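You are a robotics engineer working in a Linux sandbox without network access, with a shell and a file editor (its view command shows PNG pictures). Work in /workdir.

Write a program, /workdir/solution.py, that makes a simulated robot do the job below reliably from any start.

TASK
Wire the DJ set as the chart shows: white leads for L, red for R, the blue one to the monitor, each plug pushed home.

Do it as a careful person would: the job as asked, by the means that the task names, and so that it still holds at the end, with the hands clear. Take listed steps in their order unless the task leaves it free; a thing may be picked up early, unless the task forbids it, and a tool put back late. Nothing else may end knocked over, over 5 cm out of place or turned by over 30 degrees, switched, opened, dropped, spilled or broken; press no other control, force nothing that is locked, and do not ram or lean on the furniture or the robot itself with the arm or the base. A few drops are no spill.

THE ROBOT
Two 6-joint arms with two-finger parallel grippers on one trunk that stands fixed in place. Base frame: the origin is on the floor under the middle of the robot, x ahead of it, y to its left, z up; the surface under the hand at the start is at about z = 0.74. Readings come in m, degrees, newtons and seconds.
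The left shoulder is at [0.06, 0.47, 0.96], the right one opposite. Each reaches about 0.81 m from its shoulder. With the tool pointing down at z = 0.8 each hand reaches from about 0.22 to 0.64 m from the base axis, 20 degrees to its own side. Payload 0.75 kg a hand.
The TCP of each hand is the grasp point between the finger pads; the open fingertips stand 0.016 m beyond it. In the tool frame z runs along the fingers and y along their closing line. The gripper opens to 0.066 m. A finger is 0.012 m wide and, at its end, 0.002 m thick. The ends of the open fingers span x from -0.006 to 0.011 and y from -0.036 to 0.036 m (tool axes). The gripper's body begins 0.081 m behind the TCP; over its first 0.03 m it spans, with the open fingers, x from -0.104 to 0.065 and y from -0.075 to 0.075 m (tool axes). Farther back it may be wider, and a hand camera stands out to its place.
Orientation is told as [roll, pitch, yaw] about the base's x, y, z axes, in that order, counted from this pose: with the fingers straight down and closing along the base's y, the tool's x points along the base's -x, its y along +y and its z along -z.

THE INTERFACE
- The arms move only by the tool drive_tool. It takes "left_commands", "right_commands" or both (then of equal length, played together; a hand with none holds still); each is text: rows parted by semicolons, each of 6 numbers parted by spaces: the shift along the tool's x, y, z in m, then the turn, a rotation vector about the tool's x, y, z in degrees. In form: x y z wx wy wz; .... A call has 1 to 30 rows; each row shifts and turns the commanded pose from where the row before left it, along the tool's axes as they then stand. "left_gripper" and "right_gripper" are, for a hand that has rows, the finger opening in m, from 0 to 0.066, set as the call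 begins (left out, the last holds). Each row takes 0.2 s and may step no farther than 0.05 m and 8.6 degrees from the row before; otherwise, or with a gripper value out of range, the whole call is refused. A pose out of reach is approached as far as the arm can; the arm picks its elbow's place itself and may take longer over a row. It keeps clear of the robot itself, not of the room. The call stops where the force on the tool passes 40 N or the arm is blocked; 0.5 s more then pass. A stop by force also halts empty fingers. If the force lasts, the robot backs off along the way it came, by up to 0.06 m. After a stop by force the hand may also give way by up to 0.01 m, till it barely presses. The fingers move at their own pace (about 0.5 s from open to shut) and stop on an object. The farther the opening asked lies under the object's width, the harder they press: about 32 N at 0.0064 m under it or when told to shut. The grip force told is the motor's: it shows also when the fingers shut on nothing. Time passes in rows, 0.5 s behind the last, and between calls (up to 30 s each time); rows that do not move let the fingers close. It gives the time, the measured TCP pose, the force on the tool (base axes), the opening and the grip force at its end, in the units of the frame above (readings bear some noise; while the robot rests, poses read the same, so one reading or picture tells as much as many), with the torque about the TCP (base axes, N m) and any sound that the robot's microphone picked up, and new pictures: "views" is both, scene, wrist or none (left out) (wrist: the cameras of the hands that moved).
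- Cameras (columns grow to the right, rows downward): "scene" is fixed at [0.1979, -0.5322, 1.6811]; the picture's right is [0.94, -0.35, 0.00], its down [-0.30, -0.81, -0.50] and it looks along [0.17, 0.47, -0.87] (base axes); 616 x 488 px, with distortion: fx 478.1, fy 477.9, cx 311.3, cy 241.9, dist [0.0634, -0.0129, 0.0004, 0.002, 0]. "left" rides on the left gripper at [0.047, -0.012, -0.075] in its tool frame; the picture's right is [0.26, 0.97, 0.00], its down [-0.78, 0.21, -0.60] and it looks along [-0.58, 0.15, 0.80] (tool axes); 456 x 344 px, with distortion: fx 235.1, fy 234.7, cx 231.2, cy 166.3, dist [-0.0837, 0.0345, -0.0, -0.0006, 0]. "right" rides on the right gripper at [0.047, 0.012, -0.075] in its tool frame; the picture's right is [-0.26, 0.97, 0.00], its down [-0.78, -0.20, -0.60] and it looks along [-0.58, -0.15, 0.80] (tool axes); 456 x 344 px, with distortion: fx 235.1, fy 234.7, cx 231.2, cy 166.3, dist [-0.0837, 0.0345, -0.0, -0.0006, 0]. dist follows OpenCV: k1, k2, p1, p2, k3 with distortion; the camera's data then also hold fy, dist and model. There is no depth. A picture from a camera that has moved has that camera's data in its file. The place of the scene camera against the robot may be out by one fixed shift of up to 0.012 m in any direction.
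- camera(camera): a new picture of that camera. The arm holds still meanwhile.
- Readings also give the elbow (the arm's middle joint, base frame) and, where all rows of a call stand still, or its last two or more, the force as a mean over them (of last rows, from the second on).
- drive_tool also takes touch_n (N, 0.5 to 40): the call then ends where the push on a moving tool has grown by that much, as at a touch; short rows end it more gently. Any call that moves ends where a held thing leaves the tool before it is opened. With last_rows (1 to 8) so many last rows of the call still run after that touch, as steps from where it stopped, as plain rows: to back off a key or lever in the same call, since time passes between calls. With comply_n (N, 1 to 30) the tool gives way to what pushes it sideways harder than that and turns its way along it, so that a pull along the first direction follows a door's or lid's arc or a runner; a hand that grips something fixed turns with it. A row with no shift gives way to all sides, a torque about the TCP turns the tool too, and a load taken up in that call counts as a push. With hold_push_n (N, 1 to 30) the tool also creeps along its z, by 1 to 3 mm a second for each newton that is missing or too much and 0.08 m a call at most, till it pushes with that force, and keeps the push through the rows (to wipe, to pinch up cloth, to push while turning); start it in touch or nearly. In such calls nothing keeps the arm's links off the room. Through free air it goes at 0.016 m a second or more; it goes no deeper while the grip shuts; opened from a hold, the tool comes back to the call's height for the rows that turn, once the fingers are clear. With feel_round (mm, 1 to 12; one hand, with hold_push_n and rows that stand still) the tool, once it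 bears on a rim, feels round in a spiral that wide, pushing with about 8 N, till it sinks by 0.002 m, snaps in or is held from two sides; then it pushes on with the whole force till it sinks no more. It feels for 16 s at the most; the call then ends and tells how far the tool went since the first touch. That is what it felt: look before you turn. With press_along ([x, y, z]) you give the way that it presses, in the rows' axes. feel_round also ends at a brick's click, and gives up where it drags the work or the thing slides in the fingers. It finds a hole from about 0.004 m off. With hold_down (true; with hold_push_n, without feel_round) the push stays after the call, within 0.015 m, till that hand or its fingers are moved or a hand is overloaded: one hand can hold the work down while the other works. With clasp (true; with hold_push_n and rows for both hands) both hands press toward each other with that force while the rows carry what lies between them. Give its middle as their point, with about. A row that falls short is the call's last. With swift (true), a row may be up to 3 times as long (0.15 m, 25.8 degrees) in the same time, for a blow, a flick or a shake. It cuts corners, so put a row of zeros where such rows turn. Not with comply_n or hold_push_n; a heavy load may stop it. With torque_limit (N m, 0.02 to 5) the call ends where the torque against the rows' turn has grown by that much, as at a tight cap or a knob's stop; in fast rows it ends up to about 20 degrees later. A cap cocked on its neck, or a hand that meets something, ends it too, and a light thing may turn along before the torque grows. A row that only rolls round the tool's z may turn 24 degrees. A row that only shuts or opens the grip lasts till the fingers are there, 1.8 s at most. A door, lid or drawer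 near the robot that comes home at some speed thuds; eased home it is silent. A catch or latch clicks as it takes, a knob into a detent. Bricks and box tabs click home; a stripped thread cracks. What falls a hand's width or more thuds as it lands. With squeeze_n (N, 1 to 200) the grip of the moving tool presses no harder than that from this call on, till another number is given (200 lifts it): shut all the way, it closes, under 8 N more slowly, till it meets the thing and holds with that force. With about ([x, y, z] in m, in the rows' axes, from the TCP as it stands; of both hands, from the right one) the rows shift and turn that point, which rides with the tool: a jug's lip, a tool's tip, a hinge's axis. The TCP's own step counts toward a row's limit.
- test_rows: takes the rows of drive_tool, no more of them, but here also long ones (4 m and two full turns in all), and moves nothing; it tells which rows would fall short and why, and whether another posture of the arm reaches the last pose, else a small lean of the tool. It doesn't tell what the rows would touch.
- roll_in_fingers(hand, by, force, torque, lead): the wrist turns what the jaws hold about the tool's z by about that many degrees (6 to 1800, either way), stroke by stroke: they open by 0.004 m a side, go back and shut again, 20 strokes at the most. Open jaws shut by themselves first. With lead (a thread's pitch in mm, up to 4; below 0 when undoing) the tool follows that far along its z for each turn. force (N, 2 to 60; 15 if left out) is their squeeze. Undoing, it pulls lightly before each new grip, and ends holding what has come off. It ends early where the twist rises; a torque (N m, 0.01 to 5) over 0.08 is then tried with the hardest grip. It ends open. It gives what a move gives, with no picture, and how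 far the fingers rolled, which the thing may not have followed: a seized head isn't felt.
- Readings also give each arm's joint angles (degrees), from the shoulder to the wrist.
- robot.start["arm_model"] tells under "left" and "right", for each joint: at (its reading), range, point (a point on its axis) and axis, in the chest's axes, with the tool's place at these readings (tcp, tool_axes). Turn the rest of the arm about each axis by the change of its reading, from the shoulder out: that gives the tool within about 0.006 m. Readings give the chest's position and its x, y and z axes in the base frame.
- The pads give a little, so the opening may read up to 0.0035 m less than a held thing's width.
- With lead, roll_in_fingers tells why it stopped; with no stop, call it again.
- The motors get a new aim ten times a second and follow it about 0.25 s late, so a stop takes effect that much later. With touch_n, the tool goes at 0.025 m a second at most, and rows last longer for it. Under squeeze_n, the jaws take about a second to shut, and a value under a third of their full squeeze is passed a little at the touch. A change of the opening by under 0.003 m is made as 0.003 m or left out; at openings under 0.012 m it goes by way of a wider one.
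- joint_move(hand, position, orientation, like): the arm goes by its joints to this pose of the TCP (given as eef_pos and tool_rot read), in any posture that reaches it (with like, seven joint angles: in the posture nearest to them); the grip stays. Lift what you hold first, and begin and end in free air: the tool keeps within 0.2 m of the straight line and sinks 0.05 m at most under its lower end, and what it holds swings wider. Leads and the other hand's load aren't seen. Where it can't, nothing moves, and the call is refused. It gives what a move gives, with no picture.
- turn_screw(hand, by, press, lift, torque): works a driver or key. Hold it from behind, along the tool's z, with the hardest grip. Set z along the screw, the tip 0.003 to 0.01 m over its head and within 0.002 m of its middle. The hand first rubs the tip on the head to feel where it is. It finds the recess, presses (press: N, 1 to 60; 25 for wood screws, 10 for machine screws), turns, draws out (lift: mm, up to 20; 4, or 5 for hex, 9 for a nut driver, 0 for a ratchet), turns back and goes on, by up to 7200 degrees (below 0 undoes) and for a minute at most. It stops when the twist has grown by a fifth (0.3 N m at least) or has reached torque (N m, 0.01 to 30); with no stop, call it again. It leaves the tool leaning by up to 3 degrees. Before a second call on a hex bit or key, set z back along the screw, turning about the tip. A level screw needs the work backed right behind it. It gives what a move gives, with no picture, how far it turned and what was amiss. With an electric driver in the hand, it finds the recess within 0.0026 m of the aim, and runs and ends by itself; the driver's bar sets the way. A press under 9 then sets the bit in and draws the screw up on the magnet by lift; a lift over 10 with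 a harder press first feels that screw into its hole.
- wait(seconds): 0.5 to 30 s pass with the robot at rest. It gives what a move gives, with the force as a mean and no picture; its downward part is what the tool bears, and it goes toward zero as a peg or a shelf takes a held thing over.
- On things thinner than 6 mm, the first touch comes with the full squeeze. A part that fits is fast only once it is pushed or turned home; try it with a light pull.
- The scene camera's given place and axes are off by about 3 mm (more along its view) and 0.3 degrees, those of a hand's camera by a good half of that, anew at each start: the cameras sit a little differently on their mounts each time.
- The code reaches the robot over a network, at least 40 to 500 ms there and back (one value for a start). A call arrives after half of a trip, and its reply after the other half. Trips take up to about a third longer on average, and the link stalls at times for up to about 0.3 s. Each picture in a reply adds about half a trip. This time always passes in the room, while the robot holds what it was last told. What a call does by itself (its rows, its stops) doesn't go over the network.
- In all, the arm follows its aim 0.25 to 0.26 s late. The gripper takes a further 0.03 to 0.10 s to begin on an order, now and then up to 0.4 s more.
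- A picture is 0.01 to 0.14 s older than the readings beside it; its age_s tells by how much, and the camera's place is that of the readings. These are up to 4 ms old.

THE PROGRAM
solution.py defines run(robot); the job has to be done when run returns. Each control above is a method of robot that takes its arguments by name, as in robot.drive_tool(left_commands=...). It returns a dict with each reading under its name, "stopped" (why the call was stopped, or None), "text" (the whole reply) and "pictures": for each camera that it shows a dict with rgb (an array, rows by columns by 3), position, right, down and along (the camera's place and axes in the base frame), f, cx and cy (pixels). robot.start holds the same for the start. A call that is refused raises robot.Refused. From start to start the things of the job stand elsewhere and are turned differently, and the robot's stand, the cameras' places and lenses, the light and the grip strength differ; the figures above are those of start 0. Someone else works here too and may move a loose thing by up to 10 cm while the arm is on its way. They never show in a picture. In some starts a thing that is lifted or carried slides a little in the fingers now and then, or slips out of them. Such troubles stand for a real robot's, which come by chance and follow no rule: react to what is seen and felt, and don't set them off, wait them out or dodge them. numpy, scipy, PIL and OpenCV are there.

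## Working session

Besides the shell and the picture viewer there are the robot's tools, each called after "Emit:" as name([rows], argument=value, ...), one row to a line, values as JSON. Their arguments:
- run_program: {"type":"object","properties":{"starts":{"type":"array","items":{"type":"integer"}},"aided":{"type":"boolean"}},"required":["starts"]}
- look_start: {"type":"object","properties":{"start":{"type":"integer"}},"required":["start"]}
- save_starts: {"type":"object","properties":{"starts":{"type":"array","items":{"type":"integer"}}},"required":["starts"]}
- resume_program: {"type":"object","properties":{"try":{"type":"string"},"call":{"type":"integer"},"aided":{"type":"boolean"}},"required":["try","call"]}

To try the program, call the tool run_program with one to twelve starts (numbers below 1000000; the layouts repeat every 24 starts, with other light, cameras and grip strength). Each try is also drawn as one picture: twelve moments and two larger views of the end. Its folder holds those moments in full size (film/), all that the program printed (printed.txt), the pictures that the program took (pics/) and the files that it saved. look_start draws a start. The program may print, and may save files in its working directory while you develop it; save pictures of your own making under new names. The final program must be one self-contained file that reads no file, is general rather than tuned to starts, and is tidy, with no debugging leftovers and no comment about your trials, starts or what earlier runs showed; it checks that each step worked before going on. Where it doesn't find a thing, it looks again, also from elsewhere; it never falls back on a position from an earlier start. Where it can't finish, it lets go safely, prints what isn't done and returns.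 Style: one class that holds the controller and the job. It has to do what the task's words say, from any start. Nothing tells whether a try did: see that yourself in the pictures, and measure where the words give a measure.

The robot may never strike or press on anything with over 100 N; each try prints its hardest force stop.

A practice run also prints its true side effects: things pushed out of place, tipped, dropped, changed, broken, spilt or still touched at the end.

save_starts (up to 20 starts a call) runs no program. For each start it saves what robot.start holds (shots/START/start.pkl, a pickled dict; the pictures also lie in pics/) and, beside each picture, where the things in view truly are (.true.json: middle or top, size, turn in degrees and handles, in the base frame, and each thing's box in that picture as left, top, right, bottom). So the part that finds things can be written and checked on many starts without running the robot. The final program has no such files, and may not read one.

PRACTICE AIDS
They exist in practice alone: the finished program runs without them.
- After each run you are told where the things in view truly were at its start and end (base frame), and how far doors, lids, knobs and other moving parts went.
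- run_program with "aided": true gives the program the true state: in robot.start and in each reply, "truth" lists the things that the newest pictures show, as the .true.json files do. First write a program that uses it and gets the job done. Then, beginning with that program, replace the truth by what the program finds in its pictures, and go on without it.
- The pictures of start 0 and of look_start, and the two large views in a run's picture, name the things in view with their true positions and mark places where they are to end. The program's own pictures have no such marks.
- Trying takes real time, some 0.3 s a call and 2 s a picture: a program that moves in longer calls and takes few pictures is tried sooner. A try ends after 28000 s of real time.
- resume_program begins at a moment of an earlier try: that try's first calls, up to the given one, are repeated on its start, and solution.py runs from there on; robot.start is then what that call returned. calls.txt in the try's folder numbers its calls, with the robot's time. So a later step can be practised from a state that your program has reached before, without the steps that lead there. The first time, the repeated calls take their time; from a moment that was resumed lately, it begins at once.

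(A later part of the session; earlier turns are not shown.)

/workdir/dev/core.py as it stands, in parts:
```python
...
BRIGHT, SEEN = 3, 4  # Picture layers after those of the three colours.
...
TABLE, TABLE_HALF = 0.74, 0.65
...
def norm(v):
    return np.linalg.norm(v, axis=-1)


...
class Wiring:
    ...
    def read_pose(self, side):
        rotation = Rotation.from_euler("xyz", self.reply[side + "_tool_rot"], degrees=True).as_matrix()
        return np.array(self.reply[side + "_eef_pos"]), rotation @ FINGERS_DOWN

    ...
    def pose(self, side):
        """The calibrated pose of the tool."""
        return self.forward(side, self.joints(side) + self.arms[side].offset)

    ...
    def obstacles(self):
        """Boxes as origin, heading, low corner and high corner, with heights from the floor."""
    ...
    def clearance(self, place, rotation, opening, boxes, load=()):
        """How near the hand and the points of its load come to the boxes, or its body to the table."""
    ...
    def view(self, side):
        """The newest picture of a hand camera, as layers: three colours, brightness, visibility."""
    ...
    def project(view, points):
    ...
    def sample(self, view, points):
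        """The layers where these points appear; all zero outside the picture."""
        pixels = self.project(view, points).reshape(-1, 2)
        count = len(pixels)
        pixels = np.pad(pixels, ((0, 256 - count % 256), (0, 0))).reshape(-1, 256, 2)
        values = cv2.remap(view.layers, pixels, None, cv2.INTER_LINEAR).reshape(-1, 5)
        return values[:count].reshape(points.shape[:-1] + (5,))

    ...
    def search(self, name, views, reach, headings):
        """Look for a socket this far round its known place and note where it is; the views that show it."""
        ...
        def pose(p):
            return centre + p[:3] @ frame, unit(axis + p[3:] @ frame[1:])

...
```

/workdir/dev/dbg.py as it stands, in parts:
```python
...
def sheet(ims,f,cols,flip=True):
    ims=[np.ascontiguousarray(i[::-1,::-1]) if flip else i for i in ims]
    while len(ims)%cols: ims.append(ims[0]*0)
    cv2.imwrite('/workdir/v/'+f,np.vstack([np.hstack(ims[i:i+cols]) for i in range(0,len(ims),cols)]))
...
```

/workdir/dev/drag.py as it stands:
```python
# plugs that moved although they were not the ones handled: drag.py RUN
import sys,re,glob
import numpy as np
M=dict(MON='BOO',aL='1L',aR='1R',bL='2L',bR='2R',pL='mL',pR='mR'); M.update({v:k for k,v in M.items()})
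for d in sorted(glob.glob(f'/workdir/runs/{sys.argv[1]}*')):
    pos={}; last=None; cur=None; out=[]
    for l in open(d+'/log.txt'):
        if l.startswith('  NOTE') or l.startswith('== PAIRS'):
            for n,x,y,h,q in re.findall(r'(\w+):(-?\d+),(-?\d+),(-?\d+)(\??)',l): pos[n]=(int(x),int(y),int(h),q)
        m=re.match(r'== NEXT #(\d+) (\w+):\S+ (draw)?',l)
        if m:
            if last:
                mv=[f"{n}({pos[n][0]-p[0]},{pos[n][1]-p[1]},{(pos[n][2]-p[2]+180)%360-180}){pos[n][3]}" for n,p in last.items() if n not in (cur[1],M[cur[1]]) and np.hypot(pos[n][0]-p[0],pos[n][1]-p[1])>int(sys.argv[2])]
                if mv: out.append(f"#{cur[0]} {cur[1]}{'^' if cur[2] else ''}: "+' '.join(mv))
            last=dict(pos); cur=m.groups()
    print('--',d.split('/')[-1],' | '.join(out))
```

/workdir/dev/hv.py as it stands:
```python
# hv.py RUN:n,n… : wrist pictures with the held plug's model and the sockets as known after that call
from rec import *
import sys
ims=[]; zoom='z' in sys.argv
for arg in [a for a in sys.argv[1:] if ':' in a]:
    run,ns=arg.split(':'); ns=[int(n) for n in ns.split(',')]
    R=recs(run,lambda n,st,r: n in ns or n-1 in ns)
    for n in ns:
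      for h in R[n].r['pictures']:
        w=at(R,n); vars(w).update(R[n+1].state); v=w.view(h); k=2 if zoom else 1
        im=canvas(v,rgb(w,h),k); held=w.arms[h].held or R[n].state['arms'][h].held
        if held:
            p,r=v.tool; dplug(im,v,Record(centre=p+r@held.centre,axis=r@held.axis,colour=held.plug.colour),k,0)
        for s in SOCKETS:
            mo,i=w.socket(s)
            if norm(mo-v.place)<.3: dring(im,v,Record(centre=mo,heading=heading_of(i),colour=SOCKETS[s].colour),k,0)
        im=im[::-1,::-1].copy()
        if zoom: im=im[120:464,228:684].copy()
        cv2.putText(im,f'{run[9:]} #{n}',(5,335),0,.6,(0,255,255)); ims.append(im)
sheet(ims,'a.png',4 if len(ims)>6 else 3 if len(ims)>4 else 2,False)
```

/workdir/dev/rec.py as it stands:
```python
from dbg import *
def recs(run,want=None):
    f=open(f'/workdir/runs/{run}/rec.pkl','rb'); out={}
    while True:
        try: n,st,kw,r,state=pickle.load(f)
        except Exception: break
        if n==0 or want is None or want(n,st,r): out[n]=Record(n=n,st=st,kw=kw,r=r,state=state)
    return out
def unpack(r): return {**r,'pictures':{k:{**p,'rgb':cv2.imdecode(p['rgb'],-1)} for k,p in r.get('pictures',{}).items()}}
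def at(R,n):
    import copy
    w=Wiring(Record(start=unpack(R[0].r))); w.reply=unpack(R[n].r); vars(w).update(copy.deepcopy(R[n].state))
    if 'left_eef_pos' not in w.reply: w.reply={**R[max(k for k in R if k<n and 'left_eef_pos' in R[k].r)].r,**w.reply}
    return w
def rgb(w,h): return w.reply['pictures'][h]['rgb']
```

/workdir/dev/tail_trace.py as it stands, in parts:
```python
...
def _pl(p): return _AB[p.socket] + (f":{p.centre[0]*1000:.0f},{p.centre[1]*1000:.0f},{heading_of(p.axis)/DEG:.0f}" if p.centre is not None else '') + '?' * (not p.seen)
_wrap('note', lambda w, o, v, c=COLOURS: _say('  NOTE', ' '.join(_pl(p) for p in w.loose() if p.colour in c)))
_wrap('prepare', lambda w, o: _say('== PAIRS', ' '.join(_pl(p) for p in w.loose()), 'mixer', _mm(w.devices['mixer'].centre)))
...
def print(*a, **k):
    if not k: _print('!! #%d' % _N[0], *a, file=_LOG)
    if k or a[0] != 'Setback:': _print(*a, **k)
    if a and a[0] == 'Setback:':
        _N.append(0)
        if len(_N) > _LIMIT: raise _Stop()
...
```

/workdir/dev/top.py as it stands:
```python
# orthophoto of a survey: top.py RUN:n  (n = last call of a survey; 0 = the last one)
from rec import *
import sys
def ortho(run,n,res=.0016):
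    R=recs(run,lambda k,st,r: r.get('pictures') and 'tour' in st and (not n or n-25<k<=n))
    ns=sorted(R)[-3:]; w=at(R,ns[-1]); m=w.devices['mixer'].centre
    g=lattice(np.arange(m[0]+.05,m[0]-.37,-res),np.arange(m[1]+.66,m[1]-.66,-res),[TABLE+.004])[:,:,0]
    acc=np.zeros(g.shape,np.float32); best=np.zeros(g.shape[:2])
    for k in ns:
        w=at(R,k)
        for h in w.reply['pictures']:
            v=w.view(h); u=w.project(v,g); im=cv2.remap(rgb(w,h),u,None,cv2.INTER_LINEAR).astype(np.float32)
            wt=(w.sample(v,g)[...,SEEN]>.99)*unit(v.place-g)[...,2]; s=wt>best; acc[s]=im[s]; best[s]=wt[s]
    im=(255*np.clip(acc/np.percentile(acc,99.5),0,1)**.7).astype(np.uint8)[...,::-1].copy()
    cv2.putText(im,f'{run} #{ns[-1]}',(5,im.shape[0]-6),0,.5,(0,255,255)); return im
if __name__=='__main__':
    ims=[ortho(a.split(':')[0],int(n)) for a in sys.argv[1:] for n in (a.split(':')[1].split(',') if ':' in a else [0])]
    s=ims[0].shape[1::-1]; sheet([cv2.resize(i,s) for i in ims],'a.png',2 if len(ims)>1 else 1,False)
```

View /workdir/v/a.png

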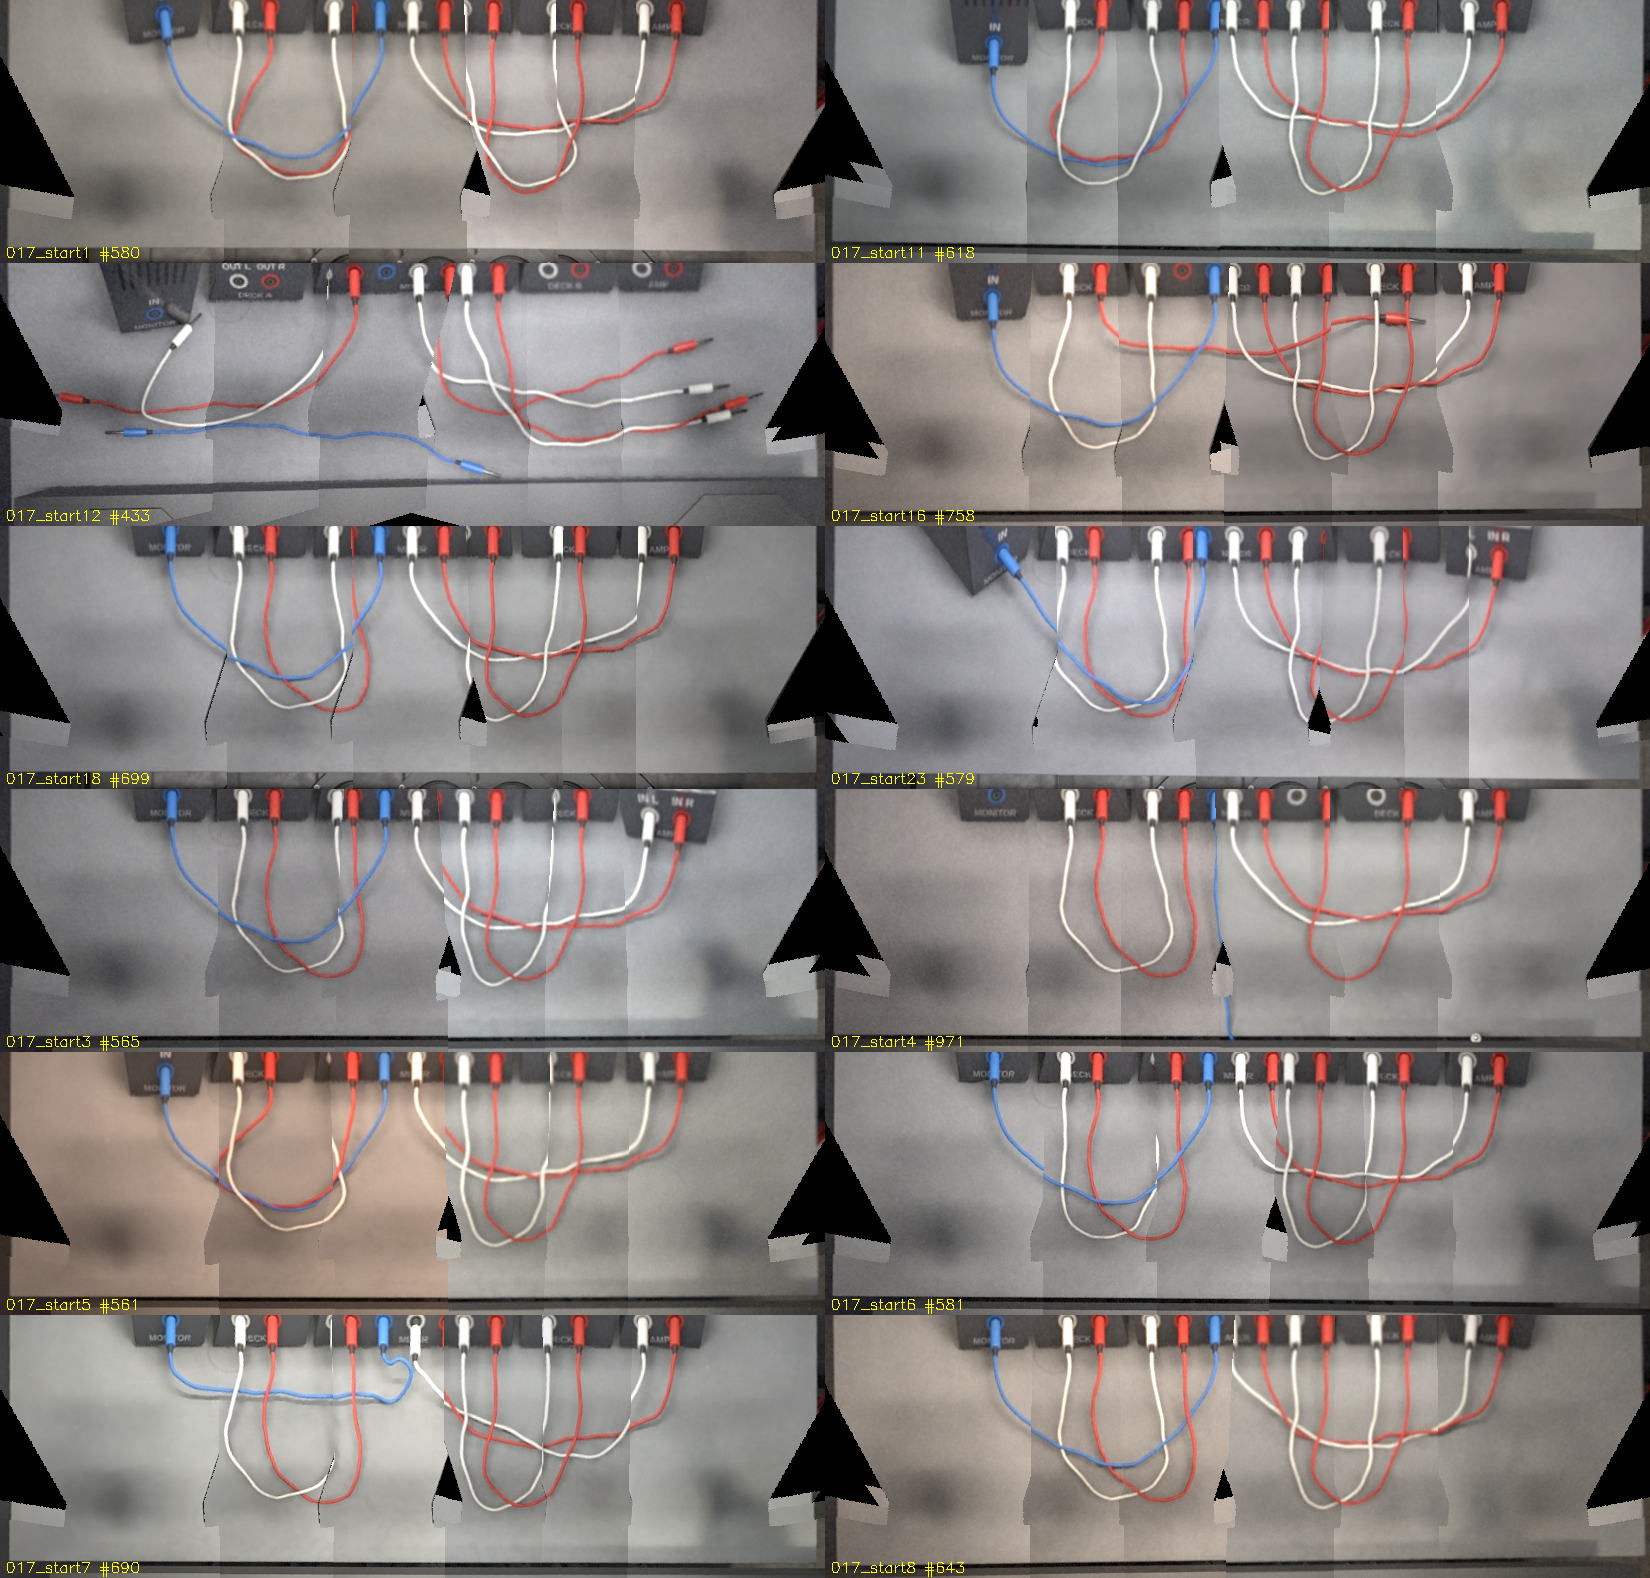

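```bash
cd /workdir/dev; cat lg.py | head -20; grep -E "== (PAIRS|NEXT|LAID)|!!" ../runs/017_start4/log.txt | head -24 | cut -c1-220; OMP_NUM_THREADS=1 python3 top.py 017_start4:25,40,56,72,88,104,120,135
```

```text
# lg.py RUN a b : log between calls a and b, compact
import sys,re
run,a,b=sys.argv[1],int(sys.argv[2]),int(sys.argv[3]); n=0; out=[]
for l in open(f'/workdir/runs/{run}/log.txt'):
    m=re.match(r'#(\d+) t\S+ (\S+)',l)
    if m: n=int(m[1])
    if not a<=n<=b or 'NOTE' in l and 'n' not in sys.argv[4:] or 'tour' in l or ' err ' in l and 'e' not in sys.argv[4:]: continue
    l=re.sub(r'\s+',' ',l).replace('[ ','[').replace(' ]',']').strip()
    if m: l=re.sub(r' t\S+ ',' ',l,count=1).replace('>move','').replace('>push','').replace('draw_out>','').replace('take>','').replace(' PIC','*'); out.append(l[:150])
    else:
        l=re.sub(r' sag.*','',l); l=l.replace('tip gap','gap').replace('share','sh').replace('held True','held').replace('force','f')
        if out: out[-1]+=' | '+l[:260 if 'NOTE' in l else 120]
print('\n'.join(out))
== PAIRS MON:301,158,90 aL:410,134,83 aR:372,400,88 1L:426,-411,-85 1R:353,-149,-92 BOO:302,-388,-86 mL:473,250,89 mR:424,367,89 2L:276,273,91 2R:234,281,91 bL:277,-275,-86 bR:239,-268,-89 pL:465,-299,-92 pR:420,-182,-91
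== NEXT #11 bR:239,-268,-89 draw missing
== LAID bR:259,-581,-90? mate 2R:243,-34,92?
== NEXT #24 bL:277,-275,-86 draw missing
== LAID bL:299,-556,-90? mate 2L:284,-9,92?
== NEXT #52 MON:290,-161,92 draw missing BOO:302,-388,-86?
== LAID MON:299,69,90? mate BOO:302,-388,-86?
== NEXT #66 MON:301,73,90 draw missing
== LAID MON:299,494,90? mate BOO:309,-53,-89?
== NEXT #78 bL:292,-212,-94 draw missing
== LAID bL:319,-581,-90? mate 2L:272,-36,95?
== NEXT #93 MON:301,133,93 draw missing
== LAID MON:279,494,90? mate BOO:309,-52,-87?
== NEXT #108 bL:286,-220,-88 draw missing
== LAID bL:319,-581,-90? mate 2L:250,-28,103
== NEXT #135 MON:203,103,85 draw missing 2L:250,-28,103?
!! #141 Setback: a plug slipped out of the left hand
== NEXT #146 MON:199,97,80 draw missing 2L:250,-28,103?
!! #151 Setback: a plug slipped out of the left hand
!! #152 Setback: it found no way there; nothing moved
== NEXT #159 MON:195,93,80 tug missing 2L:250,-28,103?
!! #159 Setback: the cord of a blue plug is out of reach
== NEXT #162 aR:372,399,87 draw missing 2L:250,-28,103?
== LAID aR:379,494,90? mate 1R:357,-52,-92?
```

View /workdir/v/a.png

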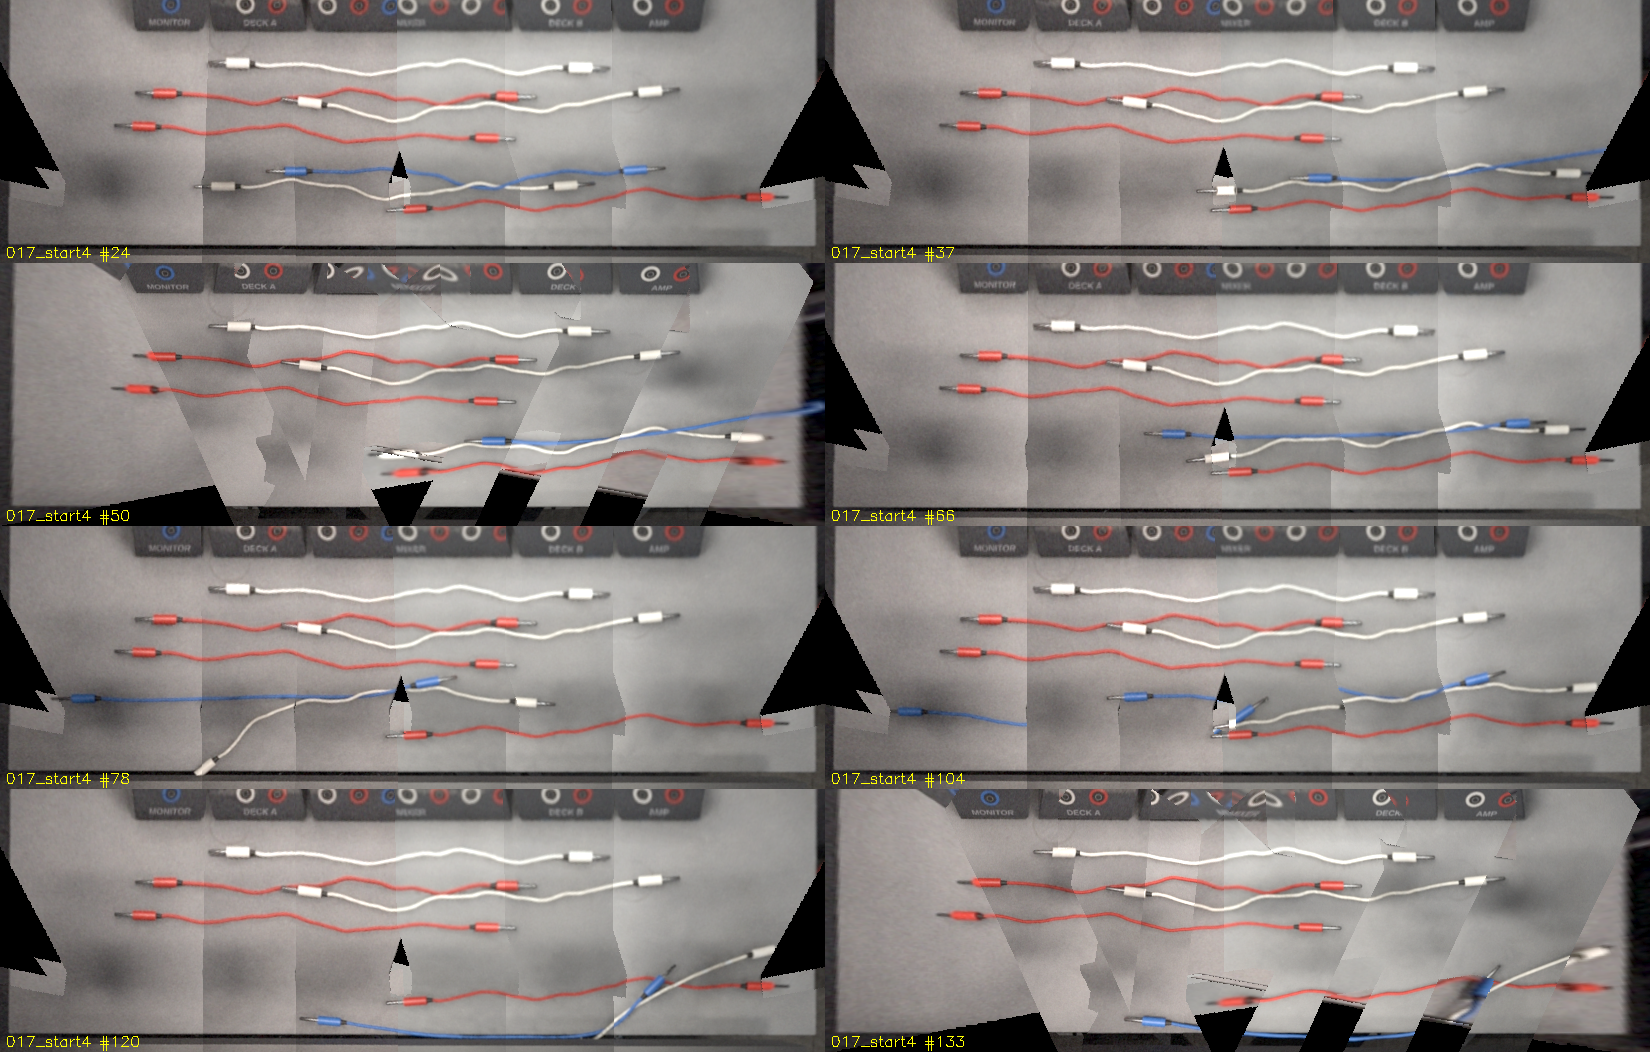

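```bash
cd /workdir/dev; cat > zoom.py <<'E'
# zoom.py RUN:a-b:x,y ... : the closest pictures of a table point
from rec import *
import sys
ims=[]
for a in sys.argv[1:]:
    run,span,xy=a.split(':'); lo,hi=map(int,span.split('-')); P=np.r_[np.array(xy.split(','),float)/1000,TABLE+.003]
    R=recs(run,lambda k,st,r: r.get('pictures') and lo<=k<=hi or k==hi+1); c=[]
    w=at(R,max(R))
    for k in sorted(R):
        if not k or not R[k].r.get('pictures'): continue
        w.reply=unpack(R[k].r)
        for h in w.reply['pictures']:
            v=w.view(h)
            if w.sample(v,P+np.array([X,-X,Y,-Y])*.015)[:,SEEN].min()>.99: c.append((norm(v.place-P),k,w.project(v,P),rgb(w,h)))
    for d,k,u,im in sorted(c,key=lambda c:c[0])[:2]:
        s=int(235*.09/d); i=cv2.resize(cv2.getRectSubPix(im,(2*s,2*s),tuple(map(float,u))),(400,400),interpolation=cv2.INTER_CUBIC)
        i=(255*np.clip(i/np.percentile(i,99.7),0,1)**.8).astype(np.uint8)[...,::-1].copy(); cv2.putText(i,f'{run[4:]} #{k}',(5,390),0,.5,(0,255,255)); ims.append(i)
sheet(ims,'a.png',4,False)
E
OMP_NUM_THREADS=1 python3 zoom.py 017_start4:1-28:275,-150 017_start4:64-70:320,-390 017_start4:76-82:320,-50 017_start4:104-111:300,-100; python3 lg.py 017_start4 24 34
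```

```text
#25 pick>travel l[235.6 388.6 1003.] F[5 -2 0] o66.0
#26 pick>travel r[275.5 -257.6 822.7] F[-2 -3 2] o39.4* | spot [-5. 26.] True
#27 pick r[277.4 -275.2 781.9] F[0 1 3] o25.5*
#28 pick>feel r[276.5 -274.8 756.2] F[0 -3 15] o25.8
#29 pick>grip r[275.5 -274.7 756.] F[-5 -1 20] o12.6
#30 pick>lift r[271.3 -225. 809.3] F[0 0 -5] o12.6* | held [-0.6 0.5 9.3] tilt 0.2 yaw 0.0 tip [-47.9 0.5 9.5] sh 0.89
#31 lay_down>travel r[295.3 -553.5 776.2] F[2 0 2] o12.6
#32 lay_down>feel r[296.8 -554.3 757.] F[-3 1 3] o12.6
#33 lay_down>release>grip r[296.5 -554.2 757.1] F[-2 1 0] o25.5
#34 lay_down>release r[296.1 -528.2 855.5] F[0 0 -4] o25.5 | == LAID bL:299,-556,-90? mate 2L:284,-9,92?
```

View /workdir/v/a.png

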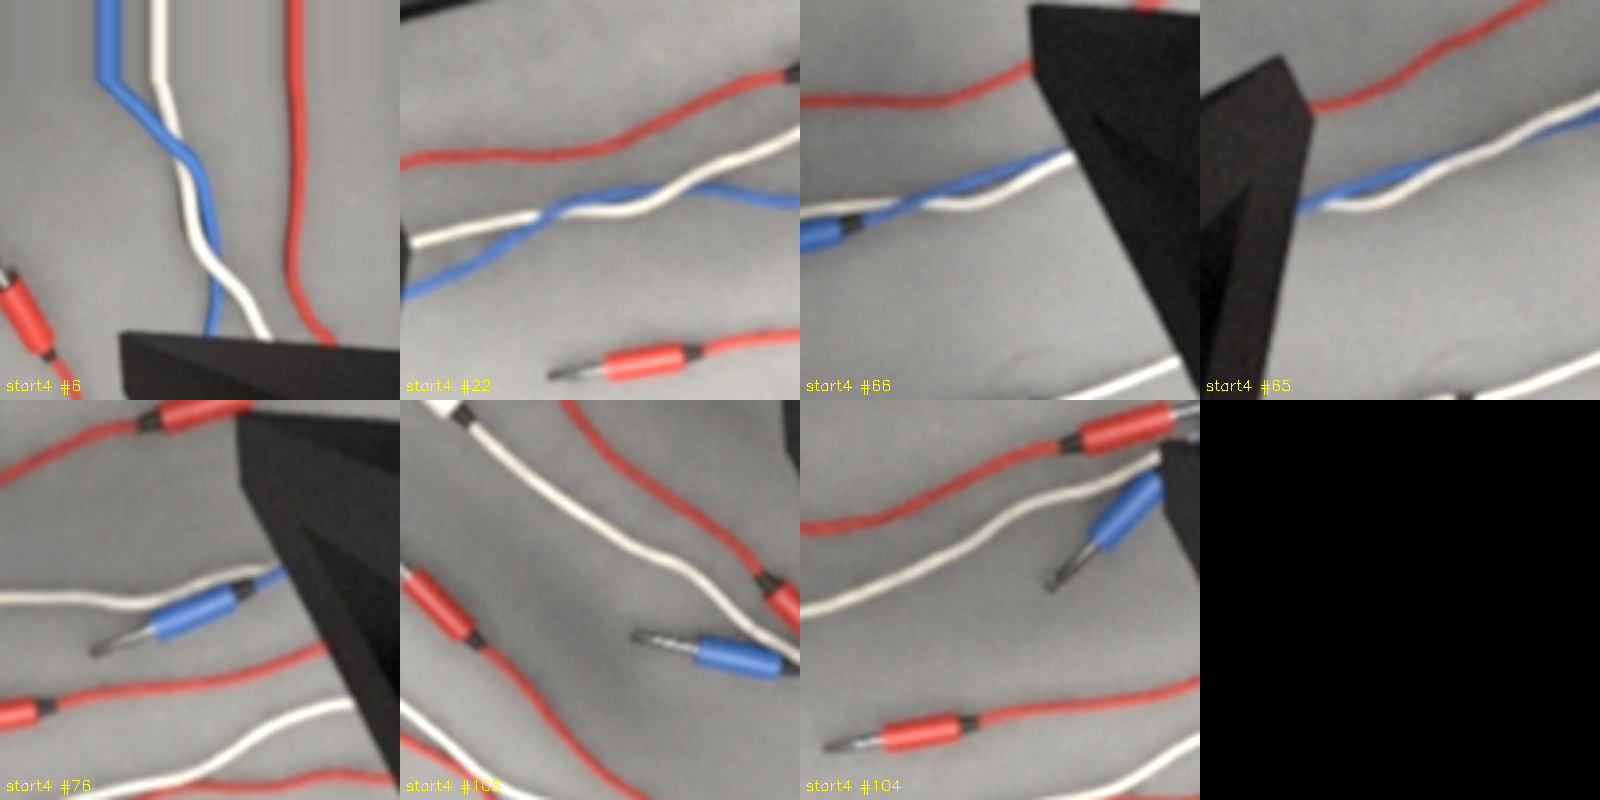

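```bash
cd /workdir/dev; python3 drag.py 017 70 | cut -c1-330; python3 lg.py 017_start12 293 320; python3 lg.py 017_start12 411 418; OMP_NUM_THREADS=1 python3 hv.py 017_start12:294,295,298,411,412,415,228,234 1
```

```text
-- 017_start1 #50 aL^: 2L(23,-381,-1) bL(34,-377,-7) | #62 aR^: 2R(-26,-292,-5) bR(-14,-290,5) | #74 pR^: aR(38,238,-5) 1R(35,235,11) | #87 pL^: aL(10,365,3) 1L(-8,368,2) | #100 1L: mL(-24,-252,-8) pL(-97,-239,0) | #140 2R: mR(-16,-242,0) pR(-11,-241,4) | #348 aL: pL(6,72,11)
-- 017_start11 #41 aL^: 2L(-22,-403,4) bL(24,-405,-6) | #66 aR^: 2R(-4,-340,5) bR(30,-340,2) | #78 pR^: aR(-4,188,-4) 1R(-13,196,4) | #91 pL^: aL(-42,232,-11) 1L(-3,231,30) | #104 1L: mL(39,-278,7) pL(-62,-280,-2) | #202 1R: mR(-5,-232,-19) pR(-28,-214,2) | #233 2L: aL(-28,85,-3) | #426 aL: pL(-3,93,21)
-- 017_start12 #41 aR^: 2R(41,-155,19) bR(39,-156,0) | #57 pR^: aR(6,203,0) 1R(2,199,-2) | #69 aL^: 2L(40,-181,9) bL(69,-184,2) | #96 pL^: aL(-30,478,-27) 1L(-45,602,4) | #109 1L: mL(-22,-238,-7)? pL(-38,-588,-9) | #171 2R: mR(-4,-221,-26) pR(12,-203,15) | #267 mL: bL(7,-88,13)
-- 017_start16 #52 aR^: 2R(20,-241,2) bR(15,-237,-6) | #67 aL^: 2L(-1,-326,5) bL(33,-322,-7) | #82 pR^: aR(36,178,-1) 1R(34,174,0) | #94 pL^: aL(66,277,1) 1L(28,279,-21) | #107 1L: mL(-20,-219,-6) pL(-102,-211,-2) | #180 2R: mR(-14,-369,11) pR(9,-368,0) | #660 aL: aR(-18,-228,21)
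-- 017_start18 #52 aL^: 2L(2,-253,-1) bL(3,-254,-3) | #64 aR^: 2R(-3,-167,0) bR(1,-166,0) | #76 pR^: aR(8,181,3) 1R(-9,178,-14) | #96 pL^: aL(-77,288,-17) 1L(-50,266,35) | #116 1L: mL(-13,-244,-5) pL(-52,-242,0) | #197 2R: mR(-50,-265,-9) pR(-15,-264,1) | #400 aL: pL(-4,81,29)
-- 017_start23 #56 aR^: 2R(-7,-176,1) bR(11,-172,2) | #68 pR^: aR(-6,274,-1) 1R(-8,274,0) | #103 pL^: 2L(-14,-295,0) bL(-3,-294,2) | #115 aL^: mL(-22,-181,11) pL(-87,-181,-9) | #128 2L: aL(-12,684,11) 1L(40,403,3) | #158 2R: mR(17,-306,12) pR(11,-305,-3)
-- 017_start3 #50 aR^: 2R(3,-335,4) bR(36,-332,-1) | #62 aL^: 2L(-18,-291,-2) bL(-12,-288,-1) | #74 pL^: aL(38,352,4) 1L(3,353,-5) | #87 pR^: aR(-2,135,6) 1R(5,131,-7) | #100 1L: mL(-8,-97,2) pL(-19,-95,1) | #171 2R: mR(-15,-307,-5) pR(-76,-301,1)
-- 017_start4 #162 aR^: 2R(1,-315,3) bR(20,-313,-1) | #174 aL^: bL(27,-370,12) | #202 pR^: aR(7,94,2) 1R(2,98,-1) | #215 pL^: aL(26,362,2) 1L(-30,360,-8) | #228 1L: mL(-19,-267,-2) pL(-88,-257,0) | #257 1R: mR(-4,-404,1) pR(-3,-387,0) | #766 aR: pR(2,75,11)
-- 017_start5 #51 aL^: 2L(2,-363,-2) bL(32,-374,18) | #63 pR^: 2R(10,-137,4) bR(6,-137,-4) | #76 aR^: mR(-19,-309,9) pR(1,-313,1) | #88 pL^: aL(-5,334,5) 1L(-14,326,1) | #101 1L: mL(-18,-200,-2) pL(-83,-196,-2) | #116 mR: aR(-25,216,0) 1R(6,201,-4)
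-- 017_start6 #49 aR^: 2R(17,-294,4) bR(55,-295,2) | #61 pR^: aR(-5,172,4) 1R(-8,137,-42) | #85 aL^: 2L(2,-304,2) bL(21,-306,-1) | #99 pL^: aL(-31,367,2) 1L(9,371,5) | #112 1L: mL(12,-282,-5) pL(-56,-280,-2) | #138 2R: mR(22,-420,6) pR(-10,-408,1) | #230 mR: 1R(-48,51,-5)
-- 017_start7 #62 aR^: 2R(3,-203,2) bR(17,-205,-1) | #75 aL^: 2L(0,-307,-4)? bL(39,-261,10) | #88 pR^: aR(15,184,1) 1R(20,178,-5) | #101 pL^: aL(-42,349,5) 1L(6,337,28) | #114 1L: mL(-9,-248,-2) pL(-27,-246,1) | #182 1R: mR(8,-366,-8) pR(-15,-367,-3)
-- 017_start8 #53 aR^: 2R(4,-228,4) bR(33,-227,-1) | #65 aL^: 2L(6,-301,-3) bL(31,-292,4) | #77 pL^: aL(12,317,-1) 1L(-3,320,-1) | #103 pR^: aR(-2,208,1) 1R(-19,205,-6) | #116 1L: mL(-2,-146,-19) pL(-22,-117,7) | #200 2R: mR(-29,-391,-23) pR(-33,-410,8)
#294 pick>travel l[228.7 -59.1 818.7] F[-4 8 1] o39.6* | spot [9. 26.] True
#295 pick l[207.1 -81.8 787.1] F[-4 8 2] o25.5* left hand out of reach, approached as far as the arm can: row 4 (row 4: the arm would meet the robot's
#296 pick>feel l[202.7 -78.5 779.7] F[0 -1 2] o25.5 left hand out of reach, approached as far as the arm can: row 4 (row 4: the arm would meet the rob
#297 pick>feel l[203.2 -78.9 778.6] F[-3 8 2] o25.5
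#298 pick>feel l[203.1 -79.3 777.7] F[-1 2 2] o25.5
#299 pick>grip l[202.9 -79.7 777.4] F[1 1 3] o0.0
#300 pick>release>grip l[202.5 -79.7 776.2] F[0 -2 1] o26.0
#301 pick>release l[253.4 -69.5 900.9] F[-1 1 -3] o26.0 | !! #301 Setback: the fingers did not get a blue plug alone | trace error note Traceback (most recent call last): | File "solution.py", line 1684, in g | try: after(self, out, *a, **k) | ~~~~~^^^^^^^^^^^^^^^^^^^^ | TypeError: <lambda>() takes from 3 to 4 positional arguments but 5 were given |  | == NEXT #304 BOO:208,-73,-108 ease 0.65 missing
#305 pick>travel l[230.2 -60. 845.8] F[-5 8 0] o40.0* | spot [1. 20.] True
#306 pick l[205.9 -78.3 802.8] F[-2 9 3] o20.0*
#307 pick>feel l[200.2 -77.1 789.] F[0 -1 2] o20.0 left hand out of reach, approached as far as the arm can: row 10 (row 10: the arm would meet the ro
#308 pick>feel l[199.5 -76.8 789.8] F[-1 3 2] o20.0 left hand out of reach, approached as far as the arm can: row 8 (row 8: the arm would meet the rob
#309 pick>feel l[198.5 -75.8 789.2] F[2 -5 0] o20.0 left hand out of reach, approached as far as the arm can: row 8 (row 8: the arm would meet the rob
#310 pick>grip l[198. -75.6 788.8] F[1 -1 0] o0.0
#311 pick>release>grip l[197.6 -75.3 788.8] F[-3 7 1] o26.0
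#312 pick>release l[245. -69.1 930.1] F[-1 1 -3] o26.0 | !! #312 Setback: the fingers did not get a blue plug alone | trace error note Traceback (most recent call last): | File "solution.py", line 1684, in g | try: after(self, out, *a, **k) | ~~~~~^^^^^^^^^^^^^^^^^^^^ | TypeError: <lambda>() takes from 3 to 4 positional arguments but 5 were given |  | == NEXT #315 BOO:208,-74,-108 tug missing
#316 tug>travel l[246.8 -16.6 872.4] F[1 -1 2] o22.0
#317 tug>feel l[230.9 -2.8 796.5] F[1 -1 2] o22.0
#318 tug>grip l[230.9 -2.6 795.6] F[0 0 2] o0.0
#319 tug>release>grip l[230.6 -2.3 795.2] F[0 -1 2] o26.0
#320 tug>release l[268.7 4.7 937.8] F[-1 0 -4] o26.0
#411 pick>travel l[297.9 509. 871.3] F[0 -1 3] o40.0* | spot [-5. 26.] False
#412 pick l[295.9 515.8 835.] F[0 -1 2] o26.0*
#413 pick>feel l[290.5 510.1 809.7] F[1 -1 5] o26.0
#414 pick>feel l[287.8 509.8 807.6] F[1 0 3] o26.0
#415 pick>feel l[288.1 510. 805.6] F[1 -1 3] o26.0
#416 pick>grip l[287.9 510.6 805.4] F[0 0 2] o0.0
#417 pick>release>grip l[287.4 510.6 805.2] F[1 -1 2] o26.0
#418 pick>release l[288.6 478. 946.7] F[1 0 -4] o26.0 | !! #418 Setback: the fingers did not get a red plug alone
```

View /workdir/v/a.png

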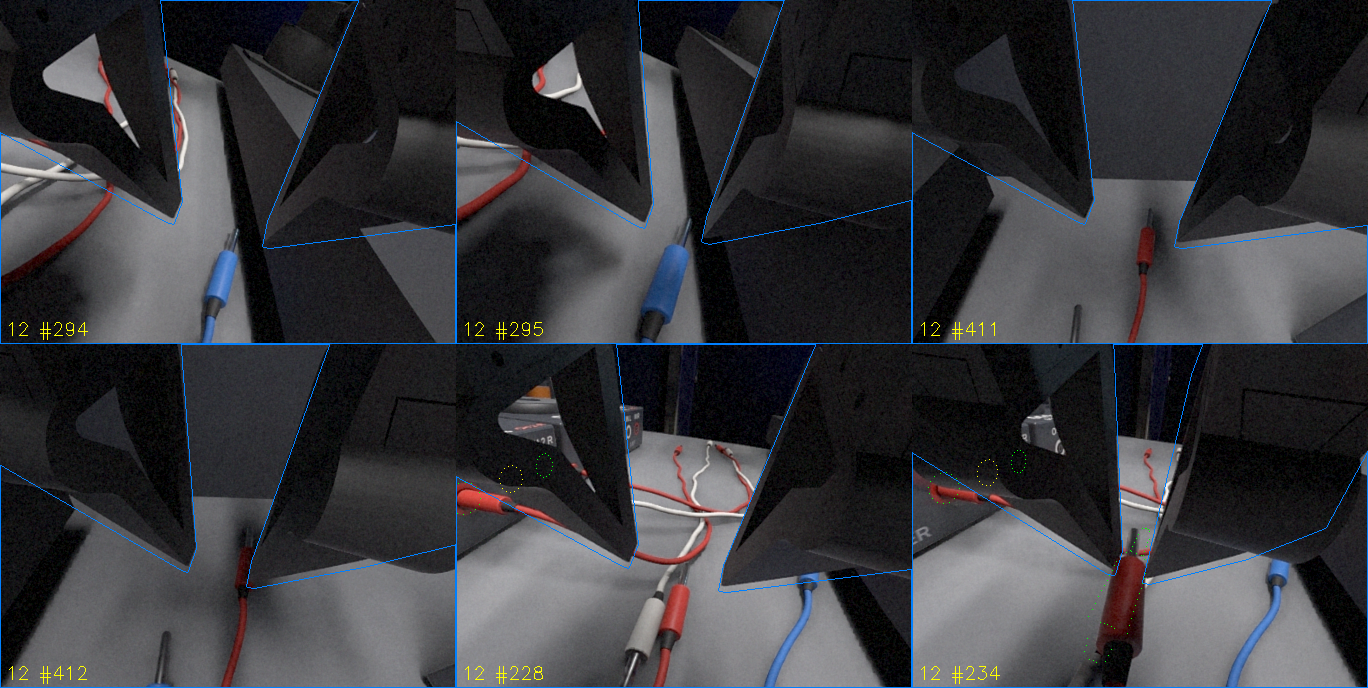

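```bash
cd /workdir/dev; sed -i "s/_wrap('note', lambda w, o, v, c=COLOURS: /_wrap('note', lambda w, o, v, c=COLOURS, were=None: /" tail_trace.py; grep -c "out of reach, appr" ../runs/01[57]*/log.txt | tr '\n' ' '; cat > t22.py <<'E'
from rec import *
import glob,re
first=True
for d in sorted(glob.glob('/workdir/runs/01[457]*')):
    run=d.split('/')[-1]
    if 'out of reach, appr' not in open(d+'/log.txt').read(): continue
    R=recs(run,lambda n,st,r:'out of reach, appr' in r.get('text',''))
    for n in sorted(R)[1:4]:
        w=at(R,n); t=R[n].r['text']; h='left' if 'left hand out of reach' in t else 'right'
        if first: print(t[:900]); first=False
        p,Ro=w.read_pose(h); q,Rq=w.pose(h)
        print(run,n,R[n].st[-25:],h[0],(p*1000).round(),np.round(w.reply[h+'_tool_rot']),'clr %.1f'%(1000*w.clearance(q,Rq,.026,w.obstacles()[:1])),'read %.1f'%(1000*w.clearance(p,Ro,.026,w.obstacles()[:1])),re.search(r'\(row \d+: (.*?)\)',t)[1][:130])
E
OMP_NUM_THREADS=1 python3 t22.py
```

```text
../runs/015_start0/log.txt:0 ../runs/015_start11/log.txt:0 ../runs/015_start12/log.txt:0 ../runs/015_start18/log.txt:0 ../runs/015_start2/log.txt:1 ../runs/015_start23/log.txt:3 ../runs/015_start3/log.txt:0 ../runs/015_start5/log.txt:0 ../runs/017_start1/log.txt:0 ../runs/017_start11/log.txt:0 ../runs/017_start12/log.txt:8 ../runs/017_start16/log.txt:0 ../runs/017_start18/log.txt:0 ../runs/017_start23/log.txt:1 ../runs/017_start3/log.txt:0 ../runs/017_start4/log.txt:1 ../runs/017_start5/log.txt:0 ../runs/017_start6/log.txt:0 ../runs/017_start7/log.txt:0 ../runs/017_start8/log.txt:0 clock: 424.0
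left_eef_pos: [0.2331, 0.3928, 0.9988]
left_tool_rot: [-2.2, 15.5, -2.5]
left_wrist_force: [0.7, -0.4, -0.1]
left_moment: [-0.02, -0.05, -0.01]
left_opening: 0.0659
left_gripper_force: 0.1
left_joint angles: [17.6, -21.4, 0.0, 124.9, 6.2, 91.0, 14.6]
left_elbow: [0.0091, 0.4859, 1.2609]
right_eef_pos: [0.3773, -0.0607, 0.8038]
right_tool_rot: [-21.6, 12.9, -5.8]
right_wrist_force: [3.3, 1.8, 1.0]
right_moment: [-0.1, 0.11, 0.0]
right_opening: 0.0126
right_gripper_force: 29.3
right_joint angles: [52.6, 70.5, 0.0, 23.1, -1.0, 111.3, 55.8]
right_elbow: [0.2442, -0.2298, 1.0041]
right hand out of reach, approached as far as the arm can: row 9 (row 9: joint 2 at its end (1 is at the shoulder); short by 0.012 m and 0.0 degrees)
right joints allow a turn about the tool's z of: [120.0, -230.0]
chest position: [0.0, 0.0, 0.9599]
chest axes: [[1.0, 0.0, 0.0], [0.0, 1.0, 0.0], [0.0, 0.
015_start2 161 line_up>travel>move r [377. -61. 804.] [-22.  13.  -6.] clr 30.0 read 30.0 joint 2 at its end (1 is at the shoulder
015_start23 68 w_out>take>pick>lift>move r [456.  37. 767.] [ 21.   1. -89.] clr 30.0 read 30.0 joint 2 at its end (1 is at the shoulder
015_start23 69 _out>lay_down>travel>move r [456.  38. 758.] [ 21.   1. -88.] clr 30.0 read 30.0 joint 2 at its end (1 is at the shoulder
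015_start23 70 draw_out>lay_down>feel r [456.  38. 758.] [ 21.   1. -88.] clr 30.0 read 30.0 joint 2 at its end (1 is at the shoulder
017_start12 295 pick>move l [207. -82. 787.] [ -19.  -19. -102.] clr 17.6 read 2.0 the arm would meet the robot's body; short by 0.01 m and 0.0 degrees
017_start12 296 pick>feel l [203. -78. 780.] [ -19.  -19. -102.] clr 13.8 read -2.2 the arm would meet the robot's body; short by 0.004 m and 0.0 degrees
017_start12 307 pick>feel l [200. -77. 789.] [ -19.  -20. -103.] clr 10.7 read -4.9 the arm would meet the robot's body; short by 0.004 m and 0.0 degrees
017_start23 74 w_out>take>pick>lift>move r [454.  33. 762.] [ 20.   0. -89.] clr 30.0 read 30.0 joint 2 at its end (1 is at the shoulder
017_start4 152 let_go>move l [191.  55. 814.] [37.  5. 76.] clr -16.3 read -17.2 the arm would meet the robot's body; short by 0.006 m and 0.0 degrees
```

```bash
cd /workdir/dev; grep -E "== (PAIRS|NEXT|LAID)|!!" ../runs/017_start16/log.txt | head -24 | cut -c1-200; OMP_NUM_THREADS=1 python3 top.py 017_start16:52,67,107,180,222,404 017_start7:182,250,292,313
```

```text
== PAIRS MON:320,218,91 aL:387,181,89 aR:356,320,92 1L:375,-369,-92 1R:249,-200,-134 BOO:333,-332,-89 mL:495,184,90 mR:417,341,91 2L:295,320,90 2R:253,209,94 bL:319,-229,-81 bR:296,-339,-84 pL:492,-36
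== NEXT #11 bR:296,-339,-84 draw missing
== LAID bR:310,-577,-90? mate 2R:270,-31,94?
== NEXT #24 bL:318,-229,-81 draw missing
== LAID bL:350,-552,-90? mate 2L:316,-6,94?
== NEXT #39 MON:320,219,91 draw missing
== LAID MON:310,498,90? mate BOO:325,-49,-88?
== NEXT #52 aR:357,321,91 draw missing
== LAID aR:390,498,90? mate 1R:275,-37,-102?
== NEXT #67 aL:387,181,89 draw missing
== LAID aL:450,498,90? mate 1L:402,-47,-95?
== NEXT #82 pR:423,-208,-89 draw missing
== LAID pR:430,-577,-90? mate mR:423,-30,91?
== NEXT #94 pL:491,-365,-90 draw missing
== LAID pL:390,-577,-90? mate mL:465,-35,82?
== NEXT #107 1L:402,-89,-112 ease 0.52 missing
== LAID 1L:350,-102,-90? mate aL:448,436,80?
== NEXT #121 1L:353,-107,-89 ease 0.77 missing
== NEXT #148 2L:294,-5,95 ease 0.97 missing
== NEXT #180 2R:278,7,92 ease 0.97 missing
== NEXT #251 1R:267,-31,-106? tug missing aR:391,500,86? 1R:267,-31,-106?
!! #251 Setback: neither a red plug nor its cord is seen
== NEXT #276 1R:267,-31,-106? tug missing aR:391,500,86? 1R:267,-31,-106?
!! #276 Setback: neither a red plug nor its cord is seen
```

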